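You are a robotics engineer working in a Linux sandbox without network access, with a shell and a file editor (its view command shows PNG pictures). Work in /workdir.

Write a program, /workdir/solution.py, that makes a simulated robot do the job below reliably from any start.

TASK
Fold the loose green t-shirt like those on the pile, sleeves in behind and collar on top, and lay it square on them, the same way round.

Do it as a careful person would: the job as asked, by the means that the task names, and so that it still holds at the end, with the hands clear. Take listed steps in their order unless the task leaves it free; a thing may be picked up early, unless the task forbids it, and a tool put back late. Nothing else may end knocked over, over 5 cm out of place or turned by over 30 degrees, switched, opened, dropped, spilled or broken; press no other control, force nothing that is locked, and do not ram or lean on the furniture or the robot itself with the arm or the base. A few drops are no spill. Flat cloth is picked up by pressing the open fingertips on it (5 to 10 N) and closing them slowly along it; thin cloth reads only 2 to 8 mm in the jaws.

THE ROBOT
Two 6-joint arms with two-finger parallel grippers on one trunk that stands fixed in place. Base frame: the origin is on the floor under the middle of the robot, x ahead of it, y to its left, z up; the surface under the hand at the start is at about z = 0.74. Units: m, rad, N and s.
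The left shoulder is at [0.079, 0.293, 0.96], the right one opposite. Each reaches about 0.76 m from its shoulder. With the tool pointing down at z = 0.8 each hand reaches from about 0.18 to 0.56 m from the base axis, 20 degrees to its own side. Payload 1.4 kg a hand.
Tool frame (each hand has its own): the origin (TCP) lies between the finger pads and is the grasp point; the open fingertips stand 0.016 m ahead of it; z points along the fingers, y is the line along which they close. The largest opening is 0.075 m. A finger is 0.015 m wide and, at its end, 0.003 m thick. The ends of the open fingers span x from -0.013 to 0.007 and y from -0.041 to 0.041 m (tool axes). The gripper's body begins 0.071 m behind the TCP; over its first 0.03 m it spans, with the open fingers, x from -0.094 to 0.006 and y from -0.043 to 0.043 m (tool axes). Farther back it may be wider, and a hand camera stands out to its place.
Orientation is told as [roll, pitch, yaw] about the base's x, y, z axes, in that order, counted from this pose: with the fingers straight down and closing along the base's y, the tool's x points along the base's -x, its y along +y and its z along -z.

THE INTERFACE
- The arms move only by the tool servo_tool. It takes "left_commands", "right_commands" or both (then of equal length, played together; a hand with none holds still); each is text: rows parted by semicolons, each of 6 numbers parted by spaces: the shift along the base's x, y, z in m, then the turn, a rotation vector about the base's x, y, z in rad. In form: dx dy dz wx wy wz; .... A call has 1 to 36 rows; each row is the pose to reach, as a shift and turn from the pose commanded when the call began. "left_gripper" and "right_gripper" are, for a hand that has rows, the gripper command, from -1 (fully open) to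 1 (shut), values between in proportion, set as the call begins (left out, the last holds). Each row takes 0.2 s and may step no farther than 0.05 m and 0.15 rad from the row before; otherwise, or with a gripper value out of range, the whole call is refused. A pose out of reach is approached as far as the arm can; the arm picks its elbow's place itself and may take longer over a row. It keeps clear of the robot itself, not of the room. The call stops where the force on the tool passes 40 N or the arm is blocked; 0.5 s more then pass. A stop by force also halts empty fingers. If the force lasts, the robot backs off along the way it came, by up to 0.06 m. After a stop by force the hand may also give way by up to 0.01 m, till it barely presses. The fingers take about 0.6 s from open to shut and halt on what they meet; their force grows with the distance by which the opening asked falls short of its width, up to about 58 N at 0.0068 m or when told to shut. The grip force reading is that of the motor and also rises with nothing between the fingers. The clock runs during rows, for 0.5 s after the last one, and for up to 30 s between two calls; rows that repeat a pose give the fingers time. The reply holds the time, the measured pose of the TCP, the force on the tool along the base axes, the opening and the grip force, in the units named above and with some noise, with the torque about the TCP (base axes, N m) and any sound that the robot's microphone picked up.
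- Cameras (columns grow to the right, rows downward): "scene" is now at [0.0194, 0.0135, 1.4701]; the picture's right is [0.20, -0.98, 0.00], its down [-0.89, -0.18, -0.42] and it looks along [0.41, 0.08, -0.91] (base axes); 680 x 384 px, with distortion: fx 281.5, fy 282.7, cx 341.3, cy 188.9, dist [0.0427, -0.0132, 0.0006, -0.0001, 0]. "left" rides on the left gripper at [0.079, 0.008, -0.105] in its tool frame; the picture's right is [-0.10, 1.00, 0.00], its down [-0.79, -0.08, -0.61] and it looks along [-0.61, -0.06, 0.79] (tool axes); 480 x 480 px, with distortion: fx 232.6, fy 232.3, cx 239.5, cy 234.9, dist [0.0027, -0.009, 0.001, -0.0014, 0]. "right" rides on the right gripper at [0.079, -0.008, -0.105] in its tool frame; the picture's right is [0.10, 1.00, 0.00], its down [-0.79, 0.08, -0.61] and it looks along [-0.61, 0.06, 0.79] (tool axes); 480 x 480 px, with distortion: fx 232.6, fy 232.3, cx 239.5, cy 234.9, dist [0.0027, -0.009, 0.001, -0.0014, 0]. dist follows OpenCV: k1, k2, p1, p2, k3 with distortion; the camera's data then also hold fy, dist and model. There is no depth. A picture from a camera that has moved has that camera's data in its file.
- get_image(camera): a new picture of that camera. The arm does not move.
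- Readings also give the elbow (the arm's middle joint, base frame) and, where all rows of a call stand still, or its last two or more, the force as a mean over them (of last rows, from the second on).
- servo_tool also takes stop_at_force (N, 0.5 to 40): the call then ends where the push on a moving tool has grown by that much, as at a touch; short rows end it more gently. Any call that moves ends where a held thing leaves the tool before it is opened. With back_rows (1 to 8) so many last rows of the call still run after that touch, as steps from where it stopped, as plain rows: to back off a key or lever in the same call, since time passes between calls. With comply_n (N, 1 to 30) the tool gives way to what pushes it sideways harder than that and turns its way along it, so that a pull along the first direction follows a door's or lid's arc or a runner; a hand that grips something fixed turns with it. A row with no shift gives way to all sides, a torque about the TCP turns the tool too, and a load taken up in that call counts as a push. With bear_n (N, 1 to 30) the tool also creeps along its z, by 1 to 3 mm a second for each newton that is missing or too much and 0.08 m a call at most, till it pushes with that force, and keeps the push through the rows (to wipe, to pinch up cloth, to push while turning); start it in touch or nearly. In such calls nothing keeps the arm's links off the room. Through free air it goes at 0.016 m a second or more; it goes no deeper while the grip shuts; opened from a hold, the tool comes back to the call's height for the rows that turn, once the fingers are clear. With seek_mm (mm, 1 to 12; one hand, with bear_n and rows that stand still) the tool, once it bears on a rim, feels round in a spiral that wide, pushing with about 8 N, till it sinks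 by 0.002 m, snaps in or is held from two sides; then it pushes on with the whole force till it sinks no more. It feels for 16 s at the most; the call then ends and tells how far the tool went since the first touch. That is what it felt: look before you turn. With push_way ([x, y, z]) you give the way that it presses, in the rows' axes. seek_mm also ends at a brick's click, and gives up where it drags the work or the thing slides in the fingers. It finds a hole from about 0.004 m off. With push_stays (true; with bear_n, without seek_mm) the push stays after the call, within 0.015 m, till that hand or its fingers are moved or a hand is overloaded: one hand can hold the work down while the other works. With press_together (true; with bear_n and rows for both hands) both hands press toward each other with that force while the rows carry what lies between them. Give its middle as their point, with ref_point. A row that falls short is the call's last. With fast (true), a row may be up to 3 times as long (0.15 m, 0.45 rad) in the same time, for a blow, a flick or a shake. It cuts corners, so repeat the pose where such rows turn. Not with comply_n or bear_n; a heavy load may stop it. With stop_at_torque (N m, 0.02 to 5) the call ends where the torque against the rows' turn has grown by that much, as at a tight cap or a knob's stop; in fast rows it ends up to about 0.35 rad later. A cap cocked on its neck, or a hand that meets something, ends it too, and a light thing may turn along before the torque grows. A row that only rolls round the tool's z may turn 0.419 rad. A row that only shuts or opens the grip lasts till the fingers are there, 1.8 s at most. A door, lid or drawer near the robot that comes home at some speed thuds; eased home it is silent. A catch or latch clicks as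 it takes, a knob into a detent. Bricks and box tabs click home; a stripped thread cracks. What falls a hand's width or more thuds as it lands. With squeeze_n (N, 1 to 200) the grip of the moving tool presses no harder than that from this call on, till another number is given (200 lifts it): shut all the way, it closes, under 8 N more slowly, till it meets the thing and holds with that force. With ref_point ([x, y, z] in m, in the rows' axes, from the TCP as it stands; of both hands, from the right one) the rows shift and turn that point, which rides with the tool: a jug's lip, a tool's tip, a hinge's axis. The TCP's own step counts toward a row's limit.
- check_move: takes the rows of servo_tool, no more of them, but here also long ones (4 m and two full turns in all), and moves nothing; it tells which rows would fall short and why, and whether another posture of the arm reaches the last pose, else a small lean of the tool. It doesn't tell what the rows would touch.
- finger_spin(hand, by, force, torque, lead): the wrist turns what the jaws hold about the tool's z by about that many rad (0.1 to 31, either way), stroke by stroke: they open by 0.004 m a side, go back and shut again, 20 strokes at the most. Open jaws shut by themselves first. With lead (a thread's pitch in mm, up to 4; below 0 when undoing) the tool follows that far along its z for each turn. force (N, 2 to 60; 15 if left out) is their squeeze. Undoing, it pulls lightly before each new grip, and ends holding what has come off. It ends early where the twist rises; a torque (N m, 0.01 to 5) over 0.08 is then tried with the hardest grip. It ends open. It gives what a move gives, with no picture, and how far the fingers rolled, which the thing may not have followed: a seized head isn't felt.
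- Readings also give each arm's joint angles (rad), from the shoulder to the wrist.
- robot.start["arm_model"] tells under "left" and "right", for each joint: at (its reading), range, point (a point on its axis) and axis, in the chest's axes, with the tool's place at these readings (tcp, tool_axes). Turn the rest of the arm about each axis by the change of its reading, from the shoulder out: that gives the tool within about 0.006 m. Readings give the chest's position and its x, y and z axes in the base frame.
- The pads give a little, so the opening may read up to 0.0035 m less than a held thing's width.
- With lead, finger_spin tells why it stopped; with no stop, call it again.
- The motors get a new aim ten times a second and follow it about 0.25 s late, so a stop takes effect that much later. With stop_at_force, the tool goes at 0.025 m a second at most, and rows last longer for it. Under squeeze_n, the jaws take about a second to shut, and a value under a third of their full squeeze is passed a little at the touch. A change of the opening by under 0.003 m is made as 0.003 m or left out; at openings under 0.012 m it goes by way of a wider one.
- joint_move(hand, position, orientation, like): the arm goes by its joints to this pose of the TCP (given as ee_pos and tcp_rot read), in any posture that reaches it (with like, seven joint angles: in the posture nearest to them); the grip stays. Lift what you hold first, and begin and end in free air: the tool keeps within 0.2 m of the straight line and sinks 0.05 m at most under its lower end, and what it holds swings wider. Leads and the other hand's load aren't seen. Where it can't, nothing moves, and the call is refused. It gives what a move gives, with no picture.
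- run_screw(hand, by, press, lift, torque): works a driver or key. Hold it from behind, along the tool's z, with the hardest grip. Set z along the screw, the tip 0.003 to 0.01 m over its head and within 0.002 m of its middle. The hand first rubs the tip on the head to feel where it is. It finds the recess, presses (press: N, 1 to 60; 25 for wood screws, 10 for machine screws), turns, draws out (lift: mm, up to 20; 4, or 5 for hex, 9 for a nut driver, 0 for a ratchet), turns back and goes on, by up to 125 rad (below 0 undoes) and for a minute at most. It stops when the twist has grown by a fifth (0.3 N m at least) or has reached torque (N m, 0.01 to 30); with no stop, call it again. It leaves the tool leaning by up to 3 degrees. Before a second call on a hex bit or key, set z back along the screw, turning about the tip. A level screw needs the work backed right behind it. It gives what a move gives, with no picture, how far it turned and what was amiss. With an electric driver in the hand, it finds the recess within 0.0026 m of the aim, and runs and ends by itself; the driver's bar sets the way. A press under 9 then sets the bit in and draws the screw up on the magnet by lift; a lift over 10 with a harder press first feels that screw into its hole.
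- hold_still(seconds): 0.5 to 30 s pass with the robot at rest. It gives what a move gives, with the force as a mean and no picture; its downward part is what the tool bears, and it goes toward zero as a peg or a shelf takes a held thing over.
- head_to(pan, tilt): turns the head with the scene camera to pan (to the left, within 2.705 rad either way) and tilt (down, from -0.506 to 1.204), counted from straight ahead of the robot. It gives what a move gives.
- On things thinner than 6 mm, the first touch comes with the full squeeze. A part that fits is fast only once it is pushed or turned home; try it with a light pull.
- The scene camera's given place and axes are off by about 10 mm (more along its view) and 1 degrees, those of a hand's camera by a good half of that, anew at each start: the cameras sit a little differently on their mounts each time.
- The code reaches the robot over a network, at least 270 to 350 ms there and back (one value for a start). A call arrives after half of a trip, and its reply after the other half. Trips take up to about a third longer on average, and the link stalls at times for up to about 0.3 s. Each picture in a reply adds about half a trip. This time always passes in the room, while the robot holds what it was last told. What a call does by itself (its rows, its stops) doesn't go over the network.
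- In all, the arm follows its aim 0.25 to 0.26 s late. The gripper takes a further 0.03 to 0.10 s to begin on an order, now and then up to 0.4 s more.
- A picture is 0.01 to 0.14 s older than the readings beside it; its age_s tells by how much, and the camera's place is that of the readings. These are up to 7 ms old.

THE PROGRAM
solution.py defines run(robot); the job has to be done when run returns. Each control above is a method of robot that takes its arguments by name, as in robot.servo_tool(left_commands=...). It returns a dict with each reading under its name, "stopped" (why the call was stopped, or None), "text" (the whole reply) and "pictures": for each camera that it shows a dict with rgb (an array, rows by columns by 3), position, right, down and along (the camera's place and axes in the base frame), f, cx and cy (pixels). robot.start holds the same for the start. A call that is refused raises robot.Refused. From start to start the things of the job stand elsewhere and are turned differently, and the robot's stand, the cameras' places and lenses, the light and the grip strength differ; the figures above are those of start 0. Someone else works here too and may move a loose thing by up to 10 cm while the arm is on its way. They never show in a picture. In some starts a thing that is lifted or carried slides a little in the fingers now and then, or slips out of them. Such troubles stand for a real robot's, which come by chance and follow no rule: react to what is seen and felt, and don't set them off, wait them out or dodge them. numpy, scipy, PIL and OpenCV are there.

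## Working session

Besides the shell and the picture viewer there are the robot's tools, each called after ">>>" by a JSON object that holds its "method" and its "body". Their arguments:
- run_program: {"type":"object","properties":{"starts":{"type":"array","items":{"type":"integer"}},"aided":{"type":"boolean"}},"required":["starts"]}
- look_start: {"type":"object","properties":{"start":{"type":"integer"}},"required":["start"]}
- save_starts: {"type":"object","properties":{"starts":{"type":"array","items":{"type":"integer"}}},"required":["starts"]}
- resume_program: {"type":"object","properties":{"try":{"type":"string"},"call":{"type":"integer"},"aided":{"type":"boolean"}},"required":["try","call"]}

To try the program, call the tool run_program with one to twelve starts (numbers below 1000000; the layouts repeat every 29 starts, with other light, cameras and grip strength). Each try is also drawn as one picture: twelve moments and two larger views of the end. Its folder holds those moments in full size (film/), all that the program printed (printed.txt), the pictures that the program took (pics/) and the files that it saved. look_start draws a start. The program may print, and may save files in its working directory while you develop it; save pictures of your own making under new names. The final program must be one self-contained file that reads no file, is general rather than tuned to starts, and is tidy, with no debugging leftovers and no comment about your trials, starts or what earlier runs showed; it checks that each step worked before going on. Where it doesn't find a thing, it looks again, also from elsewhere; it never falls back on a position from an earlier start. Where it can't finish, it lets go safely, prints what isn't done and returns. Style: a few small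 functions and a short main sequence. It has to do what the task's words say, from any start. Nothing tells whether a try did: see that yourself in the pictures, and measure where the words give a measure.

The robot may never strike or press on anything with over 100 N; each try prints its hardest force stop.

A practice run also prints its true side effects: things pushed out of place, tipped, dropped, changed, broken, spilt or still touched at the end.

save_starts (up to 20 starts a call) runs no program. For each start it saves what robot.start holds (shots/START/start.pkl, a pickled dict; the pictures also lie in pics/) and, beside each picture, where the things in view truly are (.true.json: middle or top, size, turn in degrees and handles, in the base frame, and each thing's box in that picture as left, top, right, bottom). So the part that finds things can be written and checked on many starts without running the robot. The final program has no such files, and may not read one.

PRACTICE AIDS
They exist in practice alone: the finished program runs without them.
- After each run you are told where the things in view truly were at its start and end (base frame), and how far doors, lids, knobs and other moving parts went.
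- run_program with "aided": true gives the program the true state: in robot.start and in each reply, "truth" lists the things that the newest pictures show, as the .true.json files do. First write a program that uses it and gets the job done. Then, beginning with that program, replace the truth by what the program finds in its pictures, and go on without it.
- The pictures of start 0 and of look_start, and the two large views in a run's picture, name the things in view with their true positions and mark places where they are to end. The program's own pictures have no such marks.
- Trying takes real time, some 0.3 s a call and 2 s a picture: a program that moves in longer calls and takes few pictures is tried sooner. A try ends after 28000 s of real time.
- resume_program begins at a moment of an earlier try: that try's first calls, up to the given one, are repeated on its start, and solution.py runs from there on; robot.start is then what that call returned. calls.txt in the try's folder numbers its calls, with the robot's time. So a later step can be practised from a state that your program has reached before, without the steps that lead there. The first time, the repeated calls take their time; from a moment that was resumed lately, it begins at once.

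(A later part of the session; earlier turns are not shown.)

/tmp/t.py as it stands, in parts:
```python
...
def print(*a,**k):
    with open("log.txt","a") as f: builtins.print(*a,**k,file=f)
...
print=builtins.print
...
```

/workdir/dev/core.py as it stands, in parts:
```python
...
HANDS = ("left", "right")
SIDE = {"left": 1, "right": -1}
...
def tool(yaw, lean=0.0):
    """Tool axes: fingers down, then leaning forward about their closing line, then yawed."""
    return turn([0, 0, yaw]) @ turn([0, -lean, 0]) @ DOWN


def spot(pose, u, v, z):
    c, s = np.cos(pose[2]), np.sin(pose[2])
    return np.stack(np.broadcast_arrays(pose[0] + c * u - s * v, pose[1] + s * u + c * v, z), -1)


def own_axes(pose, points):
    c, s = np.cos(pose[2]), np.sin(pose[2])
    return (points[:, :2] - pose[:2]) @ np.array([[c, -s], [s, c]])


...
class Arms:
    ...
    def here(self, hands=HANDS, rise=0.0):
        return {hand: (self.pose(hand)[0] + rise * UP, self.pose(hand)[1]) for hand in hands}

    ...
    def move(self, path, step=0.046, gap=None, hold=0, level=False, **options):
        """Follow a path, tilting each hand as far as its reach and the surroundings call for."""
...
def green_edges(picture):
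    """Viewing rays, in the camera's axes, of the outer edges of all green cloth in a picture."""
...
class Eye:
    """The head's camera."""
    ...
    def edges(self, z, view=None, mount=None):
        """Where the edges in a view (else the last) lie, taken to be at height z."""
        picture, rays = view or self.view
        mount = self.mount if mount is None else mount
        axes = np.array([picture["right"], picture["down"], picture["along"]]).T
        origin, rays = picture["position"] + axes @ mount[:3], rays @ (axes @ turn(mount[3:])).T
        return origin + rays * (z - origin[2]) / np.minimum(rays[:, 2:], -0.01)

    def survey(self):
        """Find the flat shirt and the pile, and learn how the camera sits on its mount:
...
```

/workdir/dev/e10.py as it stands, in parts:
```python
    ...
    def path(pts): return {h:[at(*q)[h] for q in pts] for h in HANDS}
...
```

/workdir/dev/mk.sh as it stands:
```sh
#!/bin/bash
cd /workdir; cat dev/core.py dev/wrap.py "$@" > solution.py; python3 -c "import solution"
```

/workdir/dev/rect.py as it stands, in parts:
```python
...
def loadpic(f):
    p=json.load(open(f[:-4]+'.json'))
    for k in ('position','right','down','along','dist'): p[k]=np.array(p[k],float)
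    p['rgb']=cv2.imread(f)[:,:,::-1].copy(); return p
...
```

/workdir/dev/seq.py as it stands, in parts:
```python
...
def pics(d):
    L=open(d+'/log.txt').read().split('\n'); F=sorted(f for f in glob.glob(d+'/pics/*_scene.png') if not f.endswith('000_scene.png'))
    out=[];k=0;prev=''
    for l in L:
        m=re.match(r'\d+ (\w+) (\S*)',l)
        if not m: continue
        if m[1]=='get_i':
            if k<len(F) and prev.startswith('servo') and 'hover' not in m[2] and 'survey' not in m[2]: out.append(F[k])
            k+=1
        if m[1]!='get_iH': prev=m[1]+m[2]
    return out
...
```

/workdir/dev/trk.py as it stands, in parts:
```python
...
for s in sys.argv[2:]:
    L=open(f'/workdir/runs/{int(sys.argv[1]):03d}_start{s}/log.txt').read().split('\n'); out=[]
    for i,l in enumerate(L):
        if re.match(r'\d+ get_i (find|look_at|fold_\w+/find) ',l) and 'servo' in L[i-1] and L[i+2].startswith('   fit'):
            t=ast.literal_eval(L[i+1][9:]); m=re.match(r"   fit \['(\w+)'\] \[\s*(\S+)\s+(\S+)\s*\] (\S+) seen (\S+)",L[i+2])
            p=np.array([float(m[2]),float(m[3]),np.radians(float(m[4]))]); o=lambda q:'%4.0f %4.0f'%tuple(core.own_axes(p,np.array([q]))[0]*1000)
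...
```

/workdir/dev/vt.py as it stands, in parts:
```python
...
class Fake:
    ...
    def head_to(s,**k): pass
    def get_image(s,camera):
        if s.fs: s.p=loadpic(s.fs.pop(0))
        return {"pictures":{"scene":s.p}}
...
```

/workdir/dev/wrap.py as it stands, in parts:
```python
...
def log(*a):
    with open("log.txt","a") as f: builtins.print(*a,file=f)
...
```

View /workdir/dev/m.png

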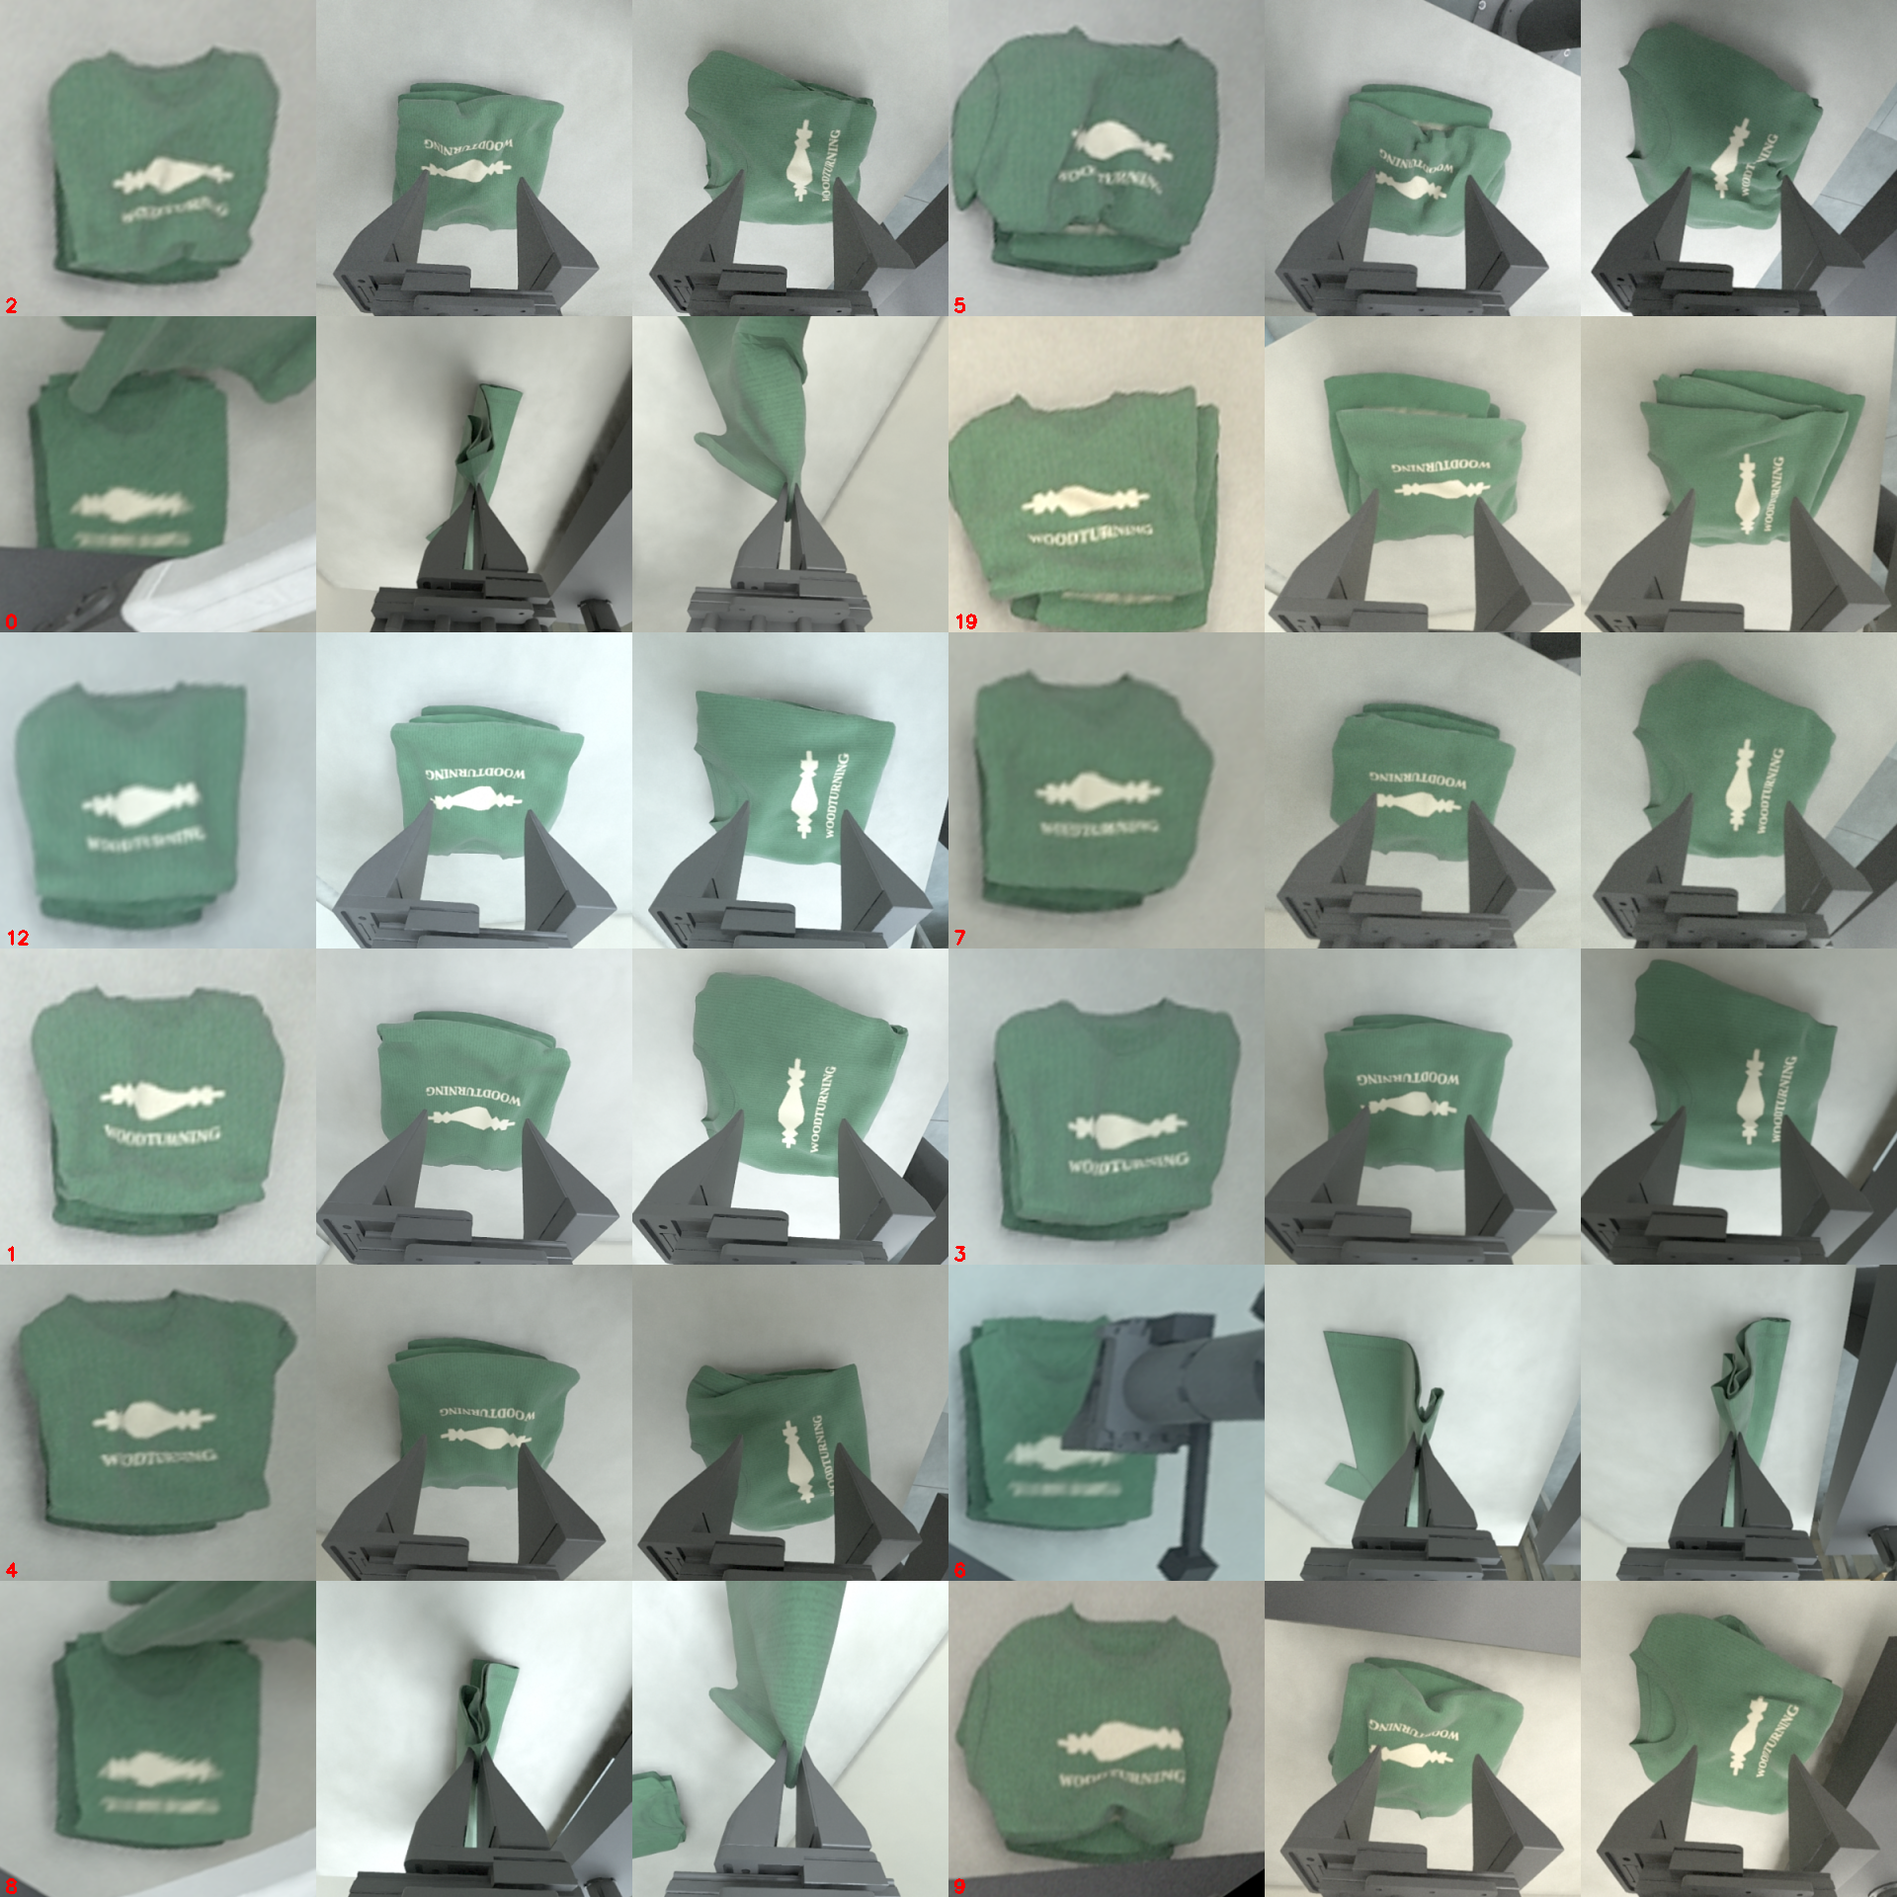

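```bash
cd /workdir; cut -c1-330 runs/020_start12/log.txt | tail -75; cat dev/vt.py; cat shots/12/pics/000_scene.true.json | head -c 2500
```

```text
23 servo fold_side t=48.9  | l n12 [0.5   0.356 0.916] e[-3  2 -3] w[1 1 0] F[-3.2, -1.1, -1.3] gap 0.0055 | r n12 [ 0.482 -0.048  0.913] e[ 4  3 -6] w[ 1 -1  0] F[2.1, 1.1, -0.1] gap 0.0056
24 get_iH fold_side/snap t=None 
   truth {'centre': [0.533, 0.181, 0.821], 'top_z': 0.937, 'own_corners': [[0.465, -0.071, 0.872], [0.611, -0.085, 0.75], [0.737, 0.286, 0.742], [0.489, 0.317, 0.78]], 'lies_open': 0.47, 'neck': [0.535, 0.402, 0.841]}
25 get_iH fold_side/snap t=None 
   truth {'centre': [0.533, 0.181, 0.821], 'top_z': 0.937, 'own_corners': [[0.465, -0.071, 0.872], [0.611, -0.085, 0.75], [0.737, 0.286, 0.742], [0.487, 0.317, 0.78]], 'lies_open': 0.47, 'neck': [0.535, 0.402, 0.841]}
26 servo fold_side t=53.8  | l n15 [0.355 0.365 0.754] e[ 0  1 -1] w[1 0 0] F[1.3, -1.0, -0.4] gap 0.0055 | r n15 [ 0.329 -0.039  0.755] e[-1  1  0] w[0 1 1] F[2.6, 1.9, -0.4] gap 0.0056
27 servo fold_side t=55.0  | l n1 [0.354 0.364 0.754] e[-1 -1  0] w[0 0 0] F[-1.0, -0.6, 0.2] gap 0.0265 | r n1 [ 0.329 -0.039  0.755] e[0 0 0] w[0 0 0] F[0.9, 2.7, -0.7] gap 0.0266
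28 servo fold_side/withdraw t=58.4  | l n13 [0.271 0.551 0.922] e[0 1 2] w[0 0 0] F[-1.8, -1.5, -1.0] gap 0.0265 | r n13 [ 0.282 -0.331  0.901] e[ 2 -1  1] w[0 0 0] F[1.8, 0.9, -0.4] gap 0.0266
29 get_i find t=None 
   truth {'centre': [0.457, 0.184, 0.745], 'top_z': 0.764, 'own_corners': [[0.356, -0.069, 0.742], [0.592, -0.084, 0.751], [0.709, 0.297, 0.742], [0.462, 0.301, 0.741]], 'lies_open': 0.81, 'neck': [0.439, 0.405, 0.742]}
   fit ['HALF_DONE'] [0.4248 0.1758] 85.8 seen 0.9
30 servo fold_side/hover t=62.4  | l n13 [0.545 0.354 0.775] e[-1 -2  0] w[ 0  0 -1] F[-6.1, -0.8, 0.5] gap 0.0645 | r n13 [ 0.513 -0.048  0.777] e[-1  0  2] w[0 0 0] F[-1.2, -1.1, 0.5] gap 0.0646
31 get_i fold_side/hover/moved t=None 
   truth {'centre': [0.457, 0.184, 0.745], 'top_z': 0.764, 'own_corners': [[0.356, -0.069, 0.742], [0.592, -0.084, 0.751], [0.709, 0.297, 0.742], [0.462, 0.301, 0.741]], 'lies_open': 0.81, 'neck': [0.439, 0.405, 0.742]}
   fit ['HALF_DONE'] [0.4244 0.1755] 85.5 seen 0.78
32 servo fold_side/pinch/press t=64.6  | l n4 [0.545 0.356 0.749] e[-1  1 -3] w[0 0 0] F[4.9, 1.8, -1.5] gap 0.0645 | r n4 [ 0.513 -0.049  0.751] e[-1  0 -1] w[0 0 0] F[-3.0, -1.5, 1.3] gap 0.0646
33 servo fold_side/pinch/press t=66.7  | l n6 [0.546 0.356 0.741] e[ 1  0 -9] w[0 0 0] F[-5.0, 0.6, 8.6] gap 0.0645 | r n6 [ 0.514 -0.048  0.742] e[ 1  0 -8] w[0 0 0] F[-3.5, -1.8, 7.4] gap 0.0646
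34 servo fold_side/pinch t=72.5  | l n1 [0.55  0.352 0.74 ] e[ 3 -3 -1] w[-1  0  0] F[-1.7, -0.9, 9.6] gap 0.004 | r n1 [ 0.511 -0.049  0.741] e[-3  0 -1] w[0 1 0] F[-1.9, -1.6, 9.7] gap 0.0043
35 servo fold_side t=75.9  | l n13 [0.385 0.37  0.909] e[ -2   3 -10] w[1 1 0] F[2.2, 0.0, 0.6] gap 0.004 | r n13 [ 0.36  -0.035  0.911] e[ 4  2 -8] w[ 1 -1  1] F[0.6, -0.1, -1.4] gap 0.0042
36 get_iH fold_side/snap t=None 
   truth {'centre': [0.374, 0.193, 0.817], 'top_z': 0.934, 'own_corners': [[0.357, -0.068, 0.742], [0.373, -0.061, 0.857], [0.399, 0.335, 0.771], [0.469, 0.299, 0.741]], 'lies_open': 0.21, 'neck': [0.391, 0.409, 0.825]}
37 get_iH fold_side/snap t=None 
   truth {'centre': [0.374, 0.193, 0.817], 'top_z': 0.934, 'own_corners': [[0.357, -0.068, 0.742], [0.373, -0.061, 0.857], [0.4, 0.335, 0.771], [0.469, 0.299, 0.741]], 'lies_open': 0.21, 'neck': [0.391, 0.409, 0.825]}
38 servo fold_side t=80.9  | l n15 [0.535 0.358 0.758] e[-1  2  2] w[1 0 0] F[-2.8, -0.3, -0.2] gap 0.004 | r n15 [ 0.503 -0.049  0.756] e[-1 -1  1] w[-1  0  0] F[4.0, 1.8, 0.0] gap 0.0042
39 servo fold_side t=82.1  | l n1 [0.535 0.358 0.758] e[0 0 0] w[0 0 0] F[-0.6, 0.4, 0.5] gap 0.027 | r n1 [ 0.503 -0.049  0.756] e[0 0 0] w[0 0 0] F[-0.2, 0.4, 0.8] gap 0.0262
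40 servo fold_side/withdraw t=85.5  | l n13 [0.27  0.55  0.918] e[ 0  0 -2] w[0 0 1] F[-0.7, -1.8, -0.5] gap 0.027 | r n13 [ 0.281 -0.33   0.899] e[ 1  0 -1] w[0 0 0] F[-2.0, -0.7, -0.4] gap 0.0262
41 get_i find t=None 
   truth {'centre': [0.444, 0.187, 0.747], 'top_z': 0.764, 'own_corners': [[0.359, -0.066, 0.742], [0.488, -0.065, 0.742], [0.418, 0.331, 0.746], [0.47, 0.299, 0.741]], 'lies_open': 0.57, 'neck': [0.465, 0.403, 0.742]}
   fit ['STRIP'] [0.4388 0.1759] 84.3 seen 0.81
42 servo slide/hover t=89.4  | l n12 [0.457 0.343 0.778] e[ 1 -2  3] w[-1  0 -1] F[0.8, -0.5, 0.8] gap 0.0019 | r n12 [ 0.419 -0.014  0.779] e[-1 -1  4] w[0 0 0] F[-1.7, -1.9, 0.8] gap 0.0025
43 get_i slide/hover/moved t=None 
   truth {'centre': [0.444, 0.187, 0.747], 'top_z': 0.764, 'own_corners': [[0.359, -0.066, 0.742], [0.488, -0.065, 0.742], [0.418, 0.331, 0.746], [0.47, 0.299, 0.741]], 'lies_open': 0.57, 'neck': [0.465, 0.403, 0.742]}
   fit ['STRIP'] [0.4369 0.158 ] 84.0 seen 0.71
44 servo slide/press t=91.5  | l n4 [0.455 0.344 0.756] e[-1 -1  0] w[0 0 0] F[1.4, 0.5, 0.4] gap 0.0019 | r n4 [ 0.419 -0.012  0.756] e[-1  1  0] w[0 0 0] F[-1.4, -1.5, -0.1] gap 0.0025
45 servo slide/press t=94.1  | l n6 [0.456 0.344 0.742] e[  1   0 -14] w[0 0 0] F[-0.4, 0.0, 4.1] gap 0.002 | r n6 [ 0.42  -0.012  0.743] e[  1   0 -13] w[0 0 0] F[0.2, 0.8, 7.2] gap 0.0017
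46 servo slide t=98.4  | l n17 [0.611 0.102 0.748] e[4 6 5] w[ 1 -1  1] F[-3.4, 2.7, 7.3] gap 0.0018 | r n17 [ 0.284 -0.058  0.742] e[9 6 0] w[ 1 -2  0] F[0.6, -0.7, 4.2] gap 0.0018
47 servo withdraw t=102.8  | l n18 [0.268 0.544 0.912] e[-3 -6 -8] w[-1 -1  0] F[-0.3, -1.0, -0.9] gap 0.0019 | r n18 [ 0.241 -0.627  0.948] e[-9 -6 -2] w[-1  2  0] F[-2.1, 3.6, -1.5] gap 0.002
48 get_i find t=None 
   truth {'centre': [0.472, 0.034, 0.747], 'top_z': 0.764, 'own_corners': [[0.215, -0.038, 0.742], [0.296, -0.145, 0.742], [0.578, 0.135, 0.746], [0.579, 0.076, 0.741]], 'lies_open': 0.57, 'neck': [0.664, 0.134, 0.742]}
   fit ['STRIP'] [0.4567 0.0294] 28.5 seen 0.79
   fit ['PILE'] [ 0.4616 -0.2882] -15.9 seen 0.93
49 servo fold_onto_pile/hover t=108.2  | l n19 [0.416 0.104 0.776] e[-1  2  1] w[0 0 0] F[-0.2, 0.1, 1.4] gap 0.0649 | r n19 [ 0.496 -0.045  0.775] e[ 0 -2  0] w[0 0 0] F[1.5, 1.1, 0.4] gap 0.0643
50 get_i fold_onto_pile/hover/moved t=None 
   truth {'centre': [0.472, 0.034, 0.747], 'top_z': 0.764, 'own_corners': [[0.215, -0.038, 0.742], [0.296, -0.145, 0.742], [0.578, 0.135, 0.746], [0.579, 0.076, 0.741]], 'lies_open': 0.57, 'neck': [0.664, 0.134, 0.742]}
   fit ['STRIP'] [0.4577 0.0299] 28.5 seen 0.66
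51 servo fold_onto_pile/pinch/press t=110.2  | l n3 [0.418 0.102 0.757] e[0 0 0] w[0 0 0] F[-1.3, 0.8, 1.8] gap 0.0649 | r n3 [ 0.497 -0.042  0.758] e[1 1 1] w[0 0 0] F[0.6, 1.2, 0.3] gap 0.0643
52 servo fold_onto_pile/pinch/press t=112.2  | l n6 [0.421 0.098 0.749] e[ 3 -4 -8] w[-1 -1  0] F[-1.6, 2.2, 10.6] gap 0.0649 | r n6 [ 0.496 -0.04   0.745] e[ -1   1 -13] w[1 0 0] F[-1.8, -2.9, 9.1] gap 0.0642
53 servo fold_onto_pile/pinch t=118.0  | l n1 [0.425 0.094 0.749] e[ 4 -4  0] w[-1 -1  0] F[-2.2, 1.7, 9.7] gap 0.0076 | r n1 [ 0.495 -0.036  0.745] e[ 0  4 -1] w[1 0 0] F[2.0, -1.0, 11.0] gap 0.0062
54 servo fold_onto_pile t=121.3  | l n12 [0.411 0.108 1.032] e[-6  6 -7] w[2 1 0] F[-2.9, -0.2, -1.4] gap 0.0073 | r n12 [ 0.495 -0.048  1.028] e[ -1  -5 -12] w[-2  0  0] F[-1.3, -1.0, -1.7] gap 0.0061
55 get_iH fold_onto_pile/snap t=None 
   truth {'centre': [0.456, 0.032, 0.935], 'top_z': 1.052, 'own_corners': [[0.409, 0.119, 0.806], [0.491, -0.024, 0.807], [0.446, 0.021, 0.875], [0.445, 0.055, 0.882]], 'lies_open': 0.1, 'neck': [0.48, 0.041, 0.822]}
56 get_iH fold_onto_pile/snap t=None 
   truth {'centre': [0.456, 0.033, 0.935], 'top_z': 1.052, 'own_corners': [[0.408, 0.117, 0.806], [0.493, -0.022, 0.807], [0.447, 0.022, 0.875], [0.446, 0.055, 0.882]], 'lies_open': 0.1, 'neck': [0.483, 0.043, 0.823]}
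57 servo fold_onto_pile t=126.5  | l n17 [ 0.59  -0.24   1.028] e[ 1 -1 -1] w[1 1 0] F[1.9, -1.7, 0.8] gap 0.0072 | r n17 [ 0.545 -0.397  1.032] e[0 1 3] w[0 0 0] F[-3.3, 2.2, -2.2] gap 0.006
58 get_i fold_onto_pile t=None 
   truth {'centre': [0.575, -0.326, 0.935], 'top_z': 1.056, 'own_corners': [[0.586, -0.285, 0.799], [0.566, -0.383, 0.812], [0.547, -0.324, 0.875], [0.567, -0.296, 0.879]], 'lies_open': 0.1, 'neck': [0.587, -0.328, 0.823]}
59 servo fold_onto_pile t=132.4  | l n22 [ 0.401 -0.187  0.809] e[ 3 -2  5] w[-2 -1  0] F[0.7, -0.7, 1.3] gap 0.0072 | r n22 [ 0.357 -0.343  0.803] e[4 0 0] w[ 0 -1 -1] F[2.4, -2.1, -0.4] gap 0.0053
60 servo fold_onto_pile t=133.6  | l n1 [ 0.4   -0.186  0.807] e[-1  1 -2] w[1 1 0] F[-1.1, 1.3, 0.5] gap 0.0262 | r n1 [ 0.356 -0.343  0.803] e[-1  0  0] w[0 0 0] F[2.5, -0.8, -0.7] gap 0.0263
61 servo withdraw t=139.5  | l n25 [0.268 0.551 0.917] e[-2  1 -3] w[0 0 0] F[-2.5, -2.4, -1.0] gap 0.0262 | r n25 [ 0.249 -0.619  0.95 ] e[-1  1  0] w[ 0  0 -1] F[-1.0, 1.6, -0.2] gap 0.0263
62 get_i  t=None 
   truth {'centre': [0.463, -0.287, 0.796], 'top_z': 0.823, 'own_corners': [[0.55, -0.265, 0.808], [0.543, -0.378, 0.791], [0.516, -0.309, 0.809], [0.511, -0.271, 0.803]], 'lies_open': 0.3, 'neck': [0.572, -0.317, 0.783]}
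63 servo pat t=148.1  | r n36 [ 0.489 -0.298  0.8  ] e[-1 -2  3] w[0 0 1] F[-0.6, -0.4, 0.4] gap 0.0603
64 servo pat t=149.5  | r n3 [ 0.49  -0.295  0.832] e[ 0  1 -5] w[0 0 0] F[0.5, -0.7, -0.4] gap 0.0603
65 servo inspect t=151.8  | r n7 [ 0.461 -0.288  0.93 ] e[0 0 0] w[-1  0 -1] F[1.3, 0.0, -1.3] gap 0.0743
66 get_iH inspect/snap t=None 
   truth {'centre': [0.464, -0.287, 0.794], 'top_z': 0.819, 'own_corners': [[0.553, -0.265, 0.803], [0.548, -0.382, 0.787], [0.518, -0.308, 0.801], [0.511, -0.27, 0.801]], 'lies_open': 0.31, 'neck': [0.578, -0.318, 0.781]}
67 servo inspect t=156.3  | r n16 [ 0.394 -0.269  0.901] e[0 0 1] w[0 1 0] F[-1.2, -1.2, -0.1] gap 0.0743
68 get_iH inspect/snap t=None 
   truth {'centre': [0.464, -0.287, 0.794], 'top_z': 0.819, 'own_corners': [[0.553, -0.265, 0.803], [0.548, -0.382, 0.787], [0.518, -0.308, 0.801], [0.511, -0.27, 0.801]], 'lies_open': 0.31, 'neck': [0.578, -0.318, 0.781]}
69 servo inspect t=160.8  | r n15 [ 0.452 -0.325  0.9  ] e[1 1 0] w[0 0 0] F[4.3, 0.4, 0.5] gap 0.0743
70 get_iH inspect/snap t=None 
   truth {'centre': [0.464, -0.287, 0.794], 'top_z': 0.819, 'own_corners': [[0.553, -0.265, 0.803], [0.548, -0.382, 0.787], [0.518, -0.308, 0.801], [0.511, -0.27, 0.801]], 'lies_open': 0.31, 'neck': [0.578, -0.318, 0.781]}
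71 servo withdraw t=166.0  | l n20 [0.269 0.55  0.921] e[-1  0  1] w[0 0 0] F[-1.9, -1.9, -1.0] gap 0.0262 | r n20 [ 0.249 -0.621  0.951] e[-1 -1  1] w[0 0 0] F[-1.4, 2.2, -1.6] gap 0.0743
72 get_i  t=None 
   truth {'centre': [0.464, -0.287, 0.794], 'top_z': 0.819, 'own_corners': [[0.553, -0.265, 0.803], [0.548, -0.382, 0.787], [0.518, -0.308, 0.801], [0.511, -0.27, 0.801]], 'lies_open': 0.31, 'neck': [0.578, -0.318, 0.781]}
import sys,glob,json,time; sys.path.insert(0,'/workdir/dev')
from core import *
from rect import loadpic
def truth(s):
    T=json.load(open(f'/workdir/shots/{s%29}/pics/000_scene.true.json'))['things']
    t=[t for t in T if 'neck' in t][0]; c=np.array(t['own_corners']); hem=(c[0]+c[1])/2; d=(c[0]-c[1])*0.364+(c[3]-c[2])*0.55
    a=np.arctan2(d[1],d[0])-np.pi/2; q=np.array([hem[0]+WAIST*np.cos(a),hem[1]+WAIST*np.sin(a),a])
    t=max([t for t in T if 'yaw' in t],key=lambda t:t['centre'][2])
    return q,np.array([*t['centre'][:2],np.radians(t['yaw']+90)])
class Fake:
    def __init__(s,fs): s.fs=list(fs)
    def head_to(s,**k): pass
    def get_image(s,camera):
        if s.fs: s.p=loadpic(s.fs.pop(0))
        return {"pictures":{"scene":s.p}}
if __name__=='__main__':
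  for s in (0,4,6,9,11,12,13,14,18,19,21,26):
    e=Eye(Fake([f'/workdir/runs/015_start{s}/pics/00{k}_scene.png' for k in (9,7,3,5)])); t=time.time()
    sh,pl=e.survey(); t=time.time()-t; q,qp=truth(s); f=lambda d:(d*[1000,1000,57.3]).round(1)
    t1=time.time(); r=PILE.fit(e.edges(PILE.z),pl); r2=FLAT.fit(e.edges(FLAT.z),sh)
    print(s,f(sh-q),f(pl-qp),round(r[1],2),round(r2[1],2),round(t,2),round(time.time()-t1,2))
{"time_s": 0.0, "things": [{"name": "green t-shirt", "centre": [0.519, 0.158, 0.742], "corners": [[0.288, -0.059, 0.743], [0.684, -0.095, 0.743], [0.605, 0.448, 0.743], [0.236, 0.302, 0.742]], "top_z": 0.748, "own_corners": [[0.236, 0.302, 0.742], [0.288, -0.059, 0.743], [0.684, -0.095, 0.743], [0.605, 0.448, 0.743]], "lies_open": 1.0, "neck": [0.741, 0.19, 0.742], "box": [302, 90, 445, 228]}, {"name": "folded green t-shirt", "centre": [0.464, -0.288, 0.771], "size": [0.215, 0.244, 0.021], "yaw": -107.0, "tilt": 0, "foot_top_z": [0.761, 0.781], "box": [458, 176, 551, 267]}, {"name": "folded green t-shirt", "centre": [0.46, -0.281, 0.75], "size": [0.215, 0.244, 0.021], "yaw": -109.0, "tilt": 0, "foot_top_z": [0.74, 0.761], "box": [453, 180, 507, 266]}]}
```

```bash
cd /workdir/dev; cat rect.py; cat > wid.py <<'EOF'
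"""wid.py run starts: measured edges (left/right v) of the cloth after every step, in the fitted pose's axes"""
import sys,re,ast,glob,numpy as np; sys.path.insert(0,'/workdir/dev'); import core,vt
from rect import loadpic
def entries(d):
    L=open(d+'/log.txt').read().split('\n'); F=sorted(f for f in glob.glob(d+'/pics/*_scene.png') if not f.endswith('000_scene.png')); k=0; out=[]
    for i,l in enumerate(L):
        m=re.match(r'\d+ (\w+) (\S*)',l)
        if m and m[1]=='get_i':
            j=i+1; t=None; fits=[]
            while j<len(L) and L[j].startswith('   '):
                if L[j].startswith('   truth'): t=ast.literal_eval(L[j][9:])
                f=re.match(r"   fit \['(\w+)'\] \[\s*(\S+)\s+(\S+)\s*\] (\S+) seen (\S+)",L[j])
                if f: fits.append((f[1],np.array([float(f[2]),float(f[3]),np.radians(float(f[4]))]),float(f[5])))
                j+=1
            out.append(dict(file=F[k] if k<len(F) else None,where=m[2],truth=t,fits=fits,prev=L[i-1])); k+=1
    return out
def eye_of(d):
    E=entries(d); e=core.Eye(vt.Fake([x['file'] for x in E[:5]])); e.survey(); return e,E
if __name__=='__main__':
  for s in sys.argv[2:]:
    d=f'/workdir/runs/{int(sys.argv[1]):03d}_start{s}'; e,E=eye_of(d)
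    for x in E[5:]:
        if not x['fits'] or x['fits'][0][0] not in('STRIP',) or 'moved' in x['where']: continue
        name,p,seen=x['fits'][0]; pic=loadpic(x['file']); P=core.own_axes(p,e.edges(0.747,(pic,core.green_edges(pic))))
        P=P[(abs(P[:,1])<0.17)&(abs(P[:,0])<0.3)]; row=''
        for u in (-0.22,-0.12,0,0.1,0.18):
            q=P[abs(P[:,0]-u)<0.01,1]; a,b=(np.median(q[q>0]) if (q>0).any() else np.nan),(np.median(q[q<0]) if (q<0).any() else np.nan)
            row+='| %3.0f %4.0f =%3.0f '%(a*1000,b*1000,(a-b)*1000)
        t=x['truth']; o=lambda q:'%4.0f'%(core.own_axes(p,np.array([q]))[0,1]*1000); c=t['own_corners']
        print(f'{s:>3} {np.degrees(p[2]):3.0f} {seen:4}',row,'neck',o(t['neck']),'hem',o(c[0]),o(c[1]),'slv',o(c[3]),o(c[2]),'top %2.0f'%((t['top_z']-.74)*1000))
EOF
python3 wid.py 20 2 5 0 19 12 7 1 3 4 6 8 9 2>&1 | grep -v Warn; python3 seq.py 20 2 5 0 19 12 7 1 3 4 6 8 9
```

```text
import sys; sys.path.insert(0,'/workdir/dev')
from geo import *
def proj(p,P):
    d=P-p['position']; c=np.stack([d@p['right'],d@p['down'],d@p['along']],-1)
    x=c[...,0]/c[...,2];y=c[...,1]/c[...,2];k1,k2,p1,p2,k3=p['dist'];r2=x*x+y*y;g=1+k1*r2+k2*r2*r2+k3*r2**3
    return np.stack([p['f']*(x*g+2*p1*x*y+p2*(r2+2*x*x))+p['cx'],p['fy']*(y*g+p1*(r2+2*y*y)+2*p2*x*y)+p['cy']],-1)
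def topview(p,z,x0,x1,y0,y1,res=0.001):
    X,Y=np.meshgrid(np.arange(x1,x0,-res),np.arange(y1,y0,-res),indexing='ij')
    uv=proj(p,np.stack([X,Y,np.full_like(X,z)],-1)).astype(np.float32)
    return cv2.remap(p['rgb'],uv[...,0],uv[...,1],cv2.INTER_CUBIC)
def loadpic(f):
    p=json.load(open(f[:-4]+'.json'))
    for k in ('position','right','down','along','dist'): p[k]=np.array(p[k],float)
    p['rgb']=cv2.imread(f)[:,:,::-1].copy(); return p
def grid(im,x1,y1,res,step=0.05):
    im=im.copy()
    for x in np.arange(np.floor(x1/step)*step,x1-im.shape[0]*res,-step):
        r=int(round((x1-x)/res)); im[r:r+1,::4]=(255,0,0); cv2.putText(im,f"{x:.2f}",(0,r),0,0.35,(255,0,0))
    for y in np.arange(np.floor(y1/step)*step,y1-im.shape[1]*res,-step):
        c=int(round((y1-y)/res)); im[::4,c:c+1]=(255,0,0); cv2.putText(im,f"{y:.2f}",(c,10),0,0.35,(255,0,0))
    return im
if __name__=='__main__':
    p=pickle.load(open('/workdir/runs/004_start1/e1_scene.pkl','rb'))
    im=grid(topview(p,0.742,0.2,0.85,-0.5,0.5),0.85,0.5,0.001)
    cv2.imwrite('/workdir/dev/m.png',im[:,:,::-1])
  2  83 0.88 | 101 -104 =205 | 102 -101 =203 | 104 -100 =204 |  99 -104 =203 | 102 -106 =208  neck  -12 hem   45  -48 slv  -25   27 top 26
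  2  31 0.68 | 100 -133 =233 | 102  -92 =194 | 101  -96 =198 |  90 -103 =194 |  82 -109 =191  neck  -31 hem   45  -54 slv  -36   16 top 33
  5  85 0.78 |  99 -101 =200 | 102  -96 =198 | 103 -102 =204 | 109 -109 =217 | 113 -122 =235  neck  -14 hem   51  -48 slv   -4   12 top 31
  5  36 0.59 |  99  -94 =193 |  99  -95 =194 | 109 -105 =214 | 117 -125 =242 | 119 -144 =263  neck  -54 hem   44  -43 slv   32   -9 top 30
  0  84 0.79 | 112 -101 =213 | 112 -104 =216 | 104 -104 =208 | 104 -106 =210 | 112 -107 =219  neck    0 hem   95  -35 slv  -24   25 top 27
  0  28 0.82 |  99 -102 =201 | 105 -103 =207 | 100  -99 =199 | 103 -105 =208 | 111 -112 =223  neck   -6 hem   78  -46 slv  -26   17 top 23
 19  79 0.72 | 103 -122 =225 | 102 -121 =223 | 104 -114 =218 | 106 -104 =210 | 109 -108 =217  neck   18 hem   66  -72 slv  -30   34 top 30
 19  36 0.74 |  35  -54 = 89 | 103 -107 =209 | 106  -96 =202 | 102 -101 =203 |  95 -109 =204  neck    1 hem   47  -74 slv  -32   23 top 26
 12  84 0.81 | 103 -115 =217 | 104 -106 =210 | 106 -109 =216 | 109 -110 =219 | 110 -112 =222  neck   -4 hem   55  -73 slv  -19   36 top 24
 12  29 0.79 | 100 -113 =213 | 103 -133 =237 | 105 -102 =207 | 106 -107 =212 | 105 -113 =218  neck   -7 hem   56  -77 slv  -17   35 top 24
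  7  85 0.79 | 100 -103 =203 | 105 -108 =212 | 107 -107 =213 | 104 -109 =214 | 110 -107 =217  neck    8 hem   50  -71 slv  -19    7 top 29
  7  30 0.81 |  99  -81 =179 | 102 -102 =204 | 105  -98 =204 | 103 -105 =208 | 107 -111 =219  neck    4 hem   48  -67 slv  -16   10 top 28
  1  90 0.68 | 126 -101 =227 | 117 -104 =222 | 113 -106 =219 | 111 -110 =221 | 111 -116 =227  neck   12 hem   86  -34 slv  -12    7 top 21
  1  27  0.8 | 102  -58 =159 | 103 -109 =212 | 106 -102 =208 | 104 -104 =208 | 104 -112 =215  neck    5 hem   48  -52 slv  -15   -0 top 27
  3  82 0.78 | 103 -127 =230 | 104 -110 =214 | 104 -104 =209 | 104 -107 =211 | 110 -107 =217  neck   -4 hem   46  -79 slv  -18   38 top 26
  3  29 0.77 |  98 -122 =220 | 103 -105 =209 | 104  -96 =200 | 101 -103 =204 | 100 -108 =208  neck  -11 hem   40  -78 slv  -16   35 top 27
  4  82 0.68 | 100 -128 =229 | 104 -121 =226 | 105 -115 =220 | 111 -109 =220 | 119 -109 =228  neck   16 hem   46  -78 slv   -8   33 top 22
  4  30 0.83 | 103 -100 =202 | 103 -113 =216 | 103 -104 =207 | 107 -106 =213 | 113 -110 =223  neck    8 hem   49  -78 slv   -3   29 top 22
  6  73 0.58 | 122 -105 =227 | 127 -102 =229 | 133 -103 =236 | 138 -104 =243 | 143 -109 =253  neck   12 hem   96  -20 slv   29   33 top 23
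  6  73 0.57 | 121 -106 =227 | 126 -103 =229 | 132 -104 =236 | 139 -104 =243 | 144 -109 =253  neck   13 hem   95  -22 slv   29   34 top 23
  6  73 0.58 | 120 -106 =226 | 126 -103 =229 | 132 -104 =236 | 139 -104 =243 | 144 -109 =254  neck   13 hem   94  -22 slv   29   34 top 23
  6  73 0.57 | 120 -107 =227 | 126 -103 =229 | 132 -103 =235 | 139 -104 =243 | 144 -109 =253  neck   13 hem   94  -22 slv   29   34 top 23
  8  87 0.54 |  99  -87 =186 | 104 -117 =221 | 107 -114 =221 | 104 -119 =223 | 109 -122 =230  neck   -0 hem   49  -64 slv  -10   11 top 22
  8  87 0.54 |  91  -66 =157 | 105 -118 =223 | 106 -114 =220 | 105 -119 =224 | 109 -122 =230  neck   -1 hem   49  -64 slv  -11   10 top 22
  8  87 0.53 |  94  -84 =178 | 105 -118 =223 | 106 -115 =221 | 104 -119 =224 | 109 -122 =231  neck   -1 hem   49  -64 slv  -11   10 top 22
  8  87 0.53 |  99 -117 =217 | 105 -118 =223 | 107 -115 =221 | 104 -120 =224 | 109 -122 =231  neck   -0 hem   49  -65 slv  -10   10 top 22
  8  87 0.56 |  99  -81 =180 | 105 -117 =222 | 107 -114 =221 | 105 -119 =223 | 109 -121 =230  neck    0 hem   49  -64 slv  -10   11 top 22
  8  28 0.76 | 102  -84 =186 | 103 -115 =218 | 105 -104 =209 | 105 -109 =214 | 109 -114 =223  neck    0 hem   46  -75 slv  -15   11 top 23
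  9  83 0.55 | 108 -114 =222 | 119 -101 =220 | 121 -105 =226 | 120 -107 =227 | 126 -108 =234  neck  -16 hem   57  -65 slv    7   31 top 27
  9  83 0.55 |  98 -114 =212 | 118 -102 =220 | 121 -105 =226 | 121 -107 =228 | 126 -108 =234  neck  -16 hem   57  -66 slv    7   31 top 27
  9  82 0.54 |  89 -114 =204 | 118 -102 =220 | 121 -104 =226 | 121 -107 =228 | 126 -108 =234  neck  -16 hem   56  -66 slv    7   31 top 27
  9  82 0.56 | 113 -114 =227 | 119 -101 =220 | 121 -104 =226 | 121 -107 =228 | 126 -108 =234  neck  -15 hem   57  -65 slv    8   32 top 27
  9  27 0.66 |  96 -128 =224 | 107 -103 =210 | 120 -103 =224 | 132 -106 =238 | 140 -109 =249  neck  -19 hem   25  -78 slv   34   42 top 25
```

View /workdir/dev/m.png

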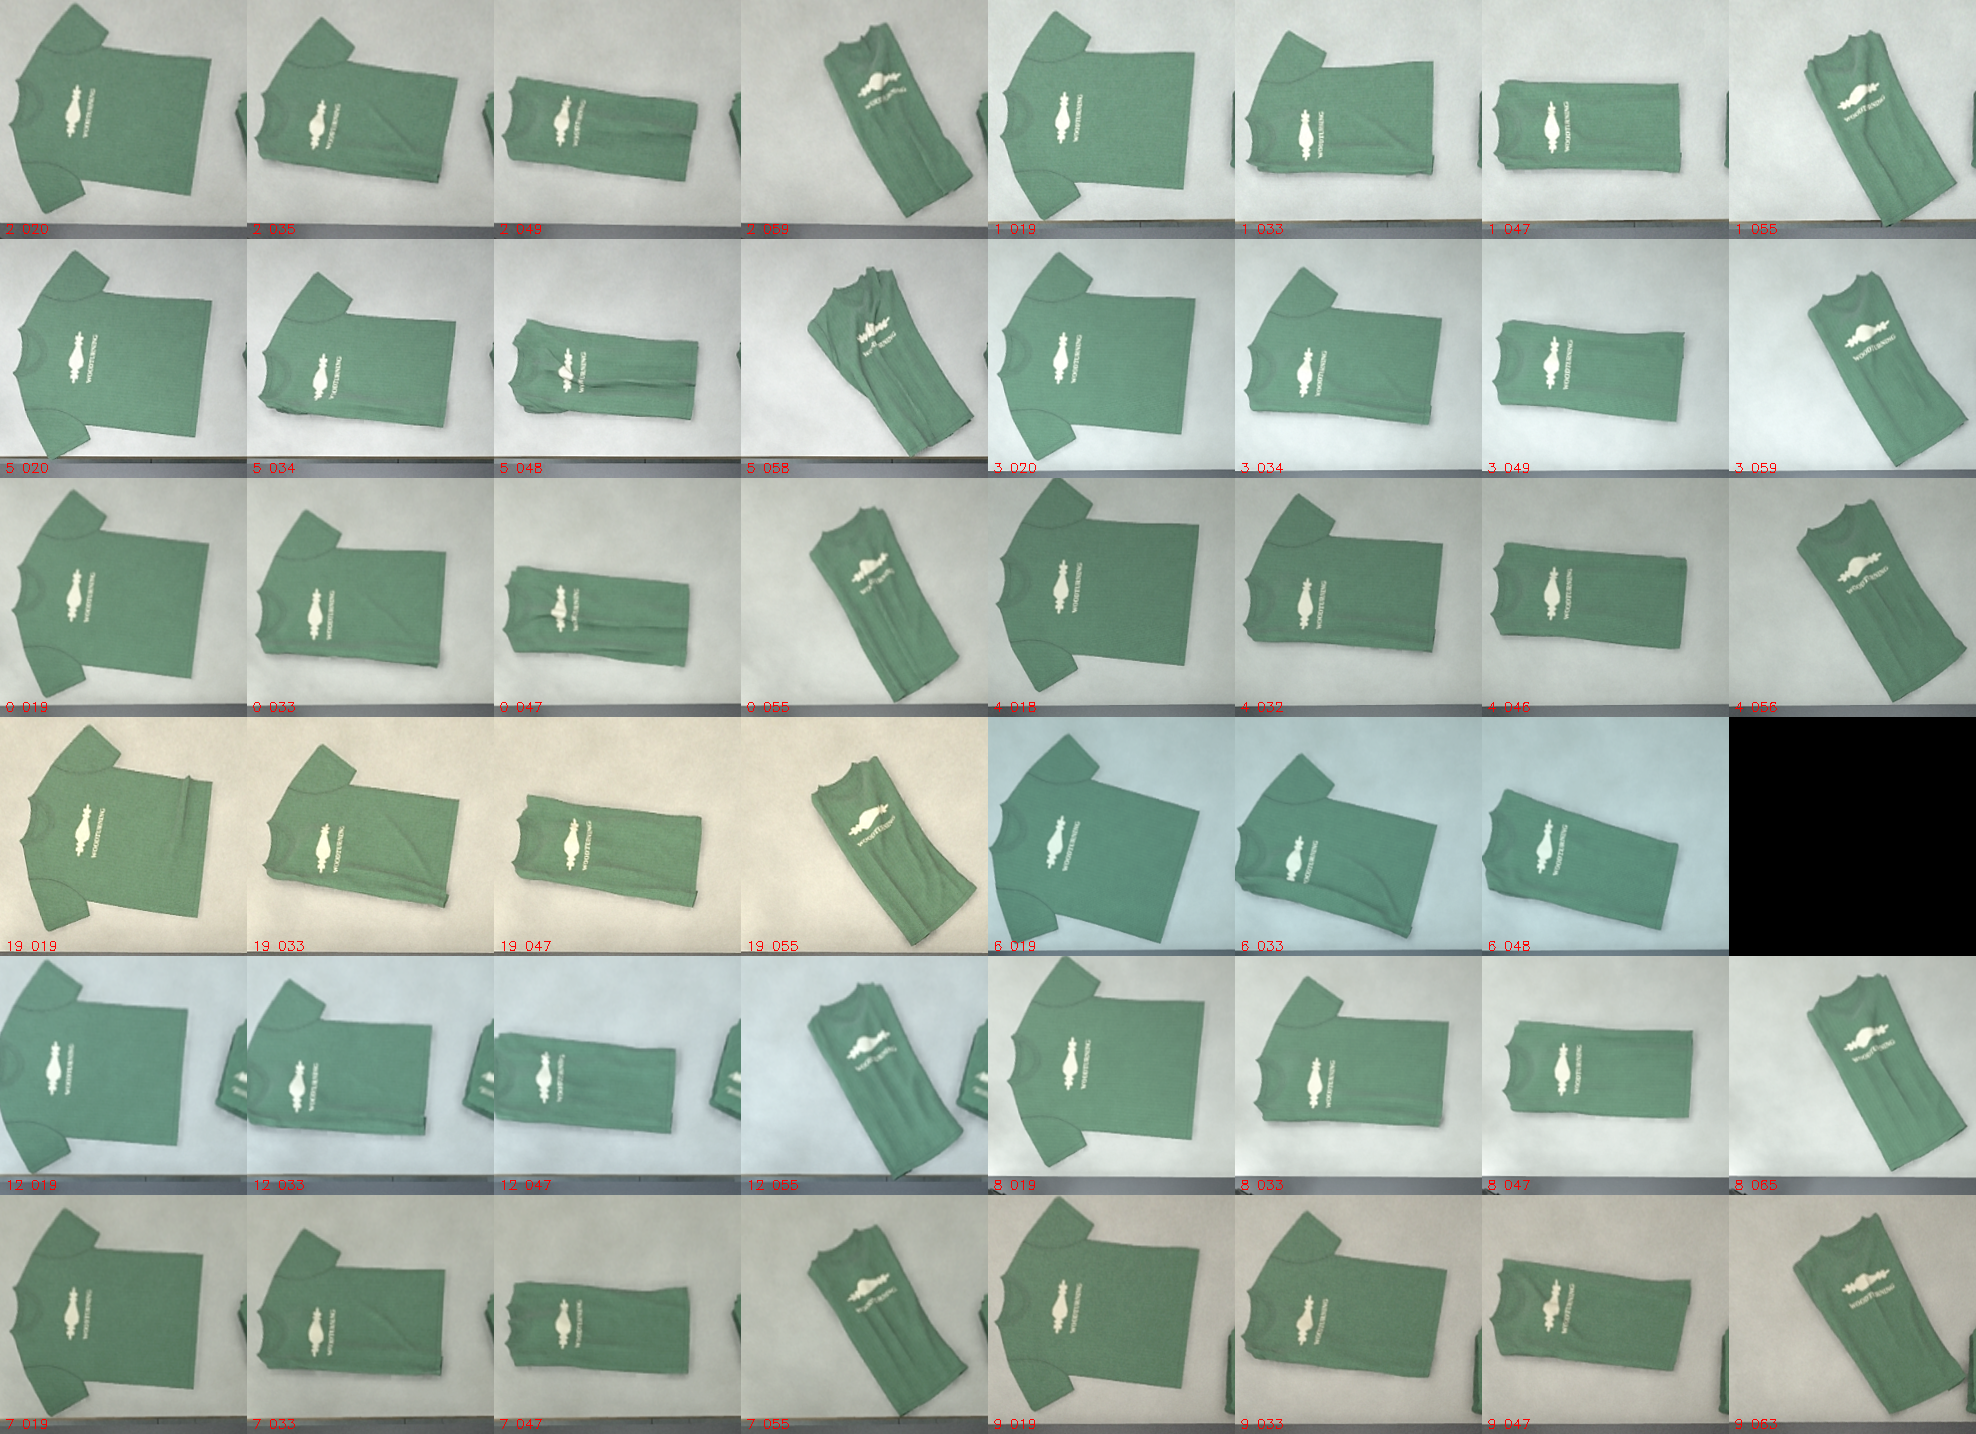

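```bash
cd /workdir/dev; cat > x1.py <<'EOF'
def core_run(robot):
    arms,eye=Arms(robot),Eye(robot)
    arms.gap={h:0 for h in HANDS}
    P=arms.here(); mid=(P['left'][0]+P['right'][0])/2; d=P['left'][0]-P['right'][0]
    pose=np.array([0.46,0.03,np.arctan2(d[1],d[0])-np.pi/2]); half=np.hypot(*d[:2])/2
    def at(toe,spread,z=1.04):
        return {h:(spot(pose,0,SIDE[h]*(half+spread/2),z),tool(pose[2]-np.pi/2,l+SIDE[h]*toe)) for h,l in (("left",0.6),("right",-0.15))}
    robot.head_to(pan=0.05,tilt=0.95)
    for toe,spread in ((0,0),(0.25,0),(0.5,0),(0.5,0.015),(0.25,0.015),(0,0.015),(0,0.03),(0,0),(-0.2,0)):
        arms.move([at(toe,spread)],step=0.035,hold=2)
        log('toe',toe,'spread',spread)
        r=robot.get_image(camera='scene')
        t=[t for t in r['truth'] if 'neck' in t][0]; o=lambda p:'(%4.0f %4.0f %4.0f)'%(*(own_axes(pose,np.array([p]))[0]*1000),(p[2]-1.04)*1000); c=t['own_corners']
        print(toe,spread,'neck',o(t['neck']),'hem',o(c[0]),o(c[1]),'slv',o(c[3]),o(c[2]),arms.state['left_force'],arms.state['left_finger_gap'],arms.state['right_finger_gap'])
EOF
./mk.sh dev/x1.py
```

```text
(no output)
```

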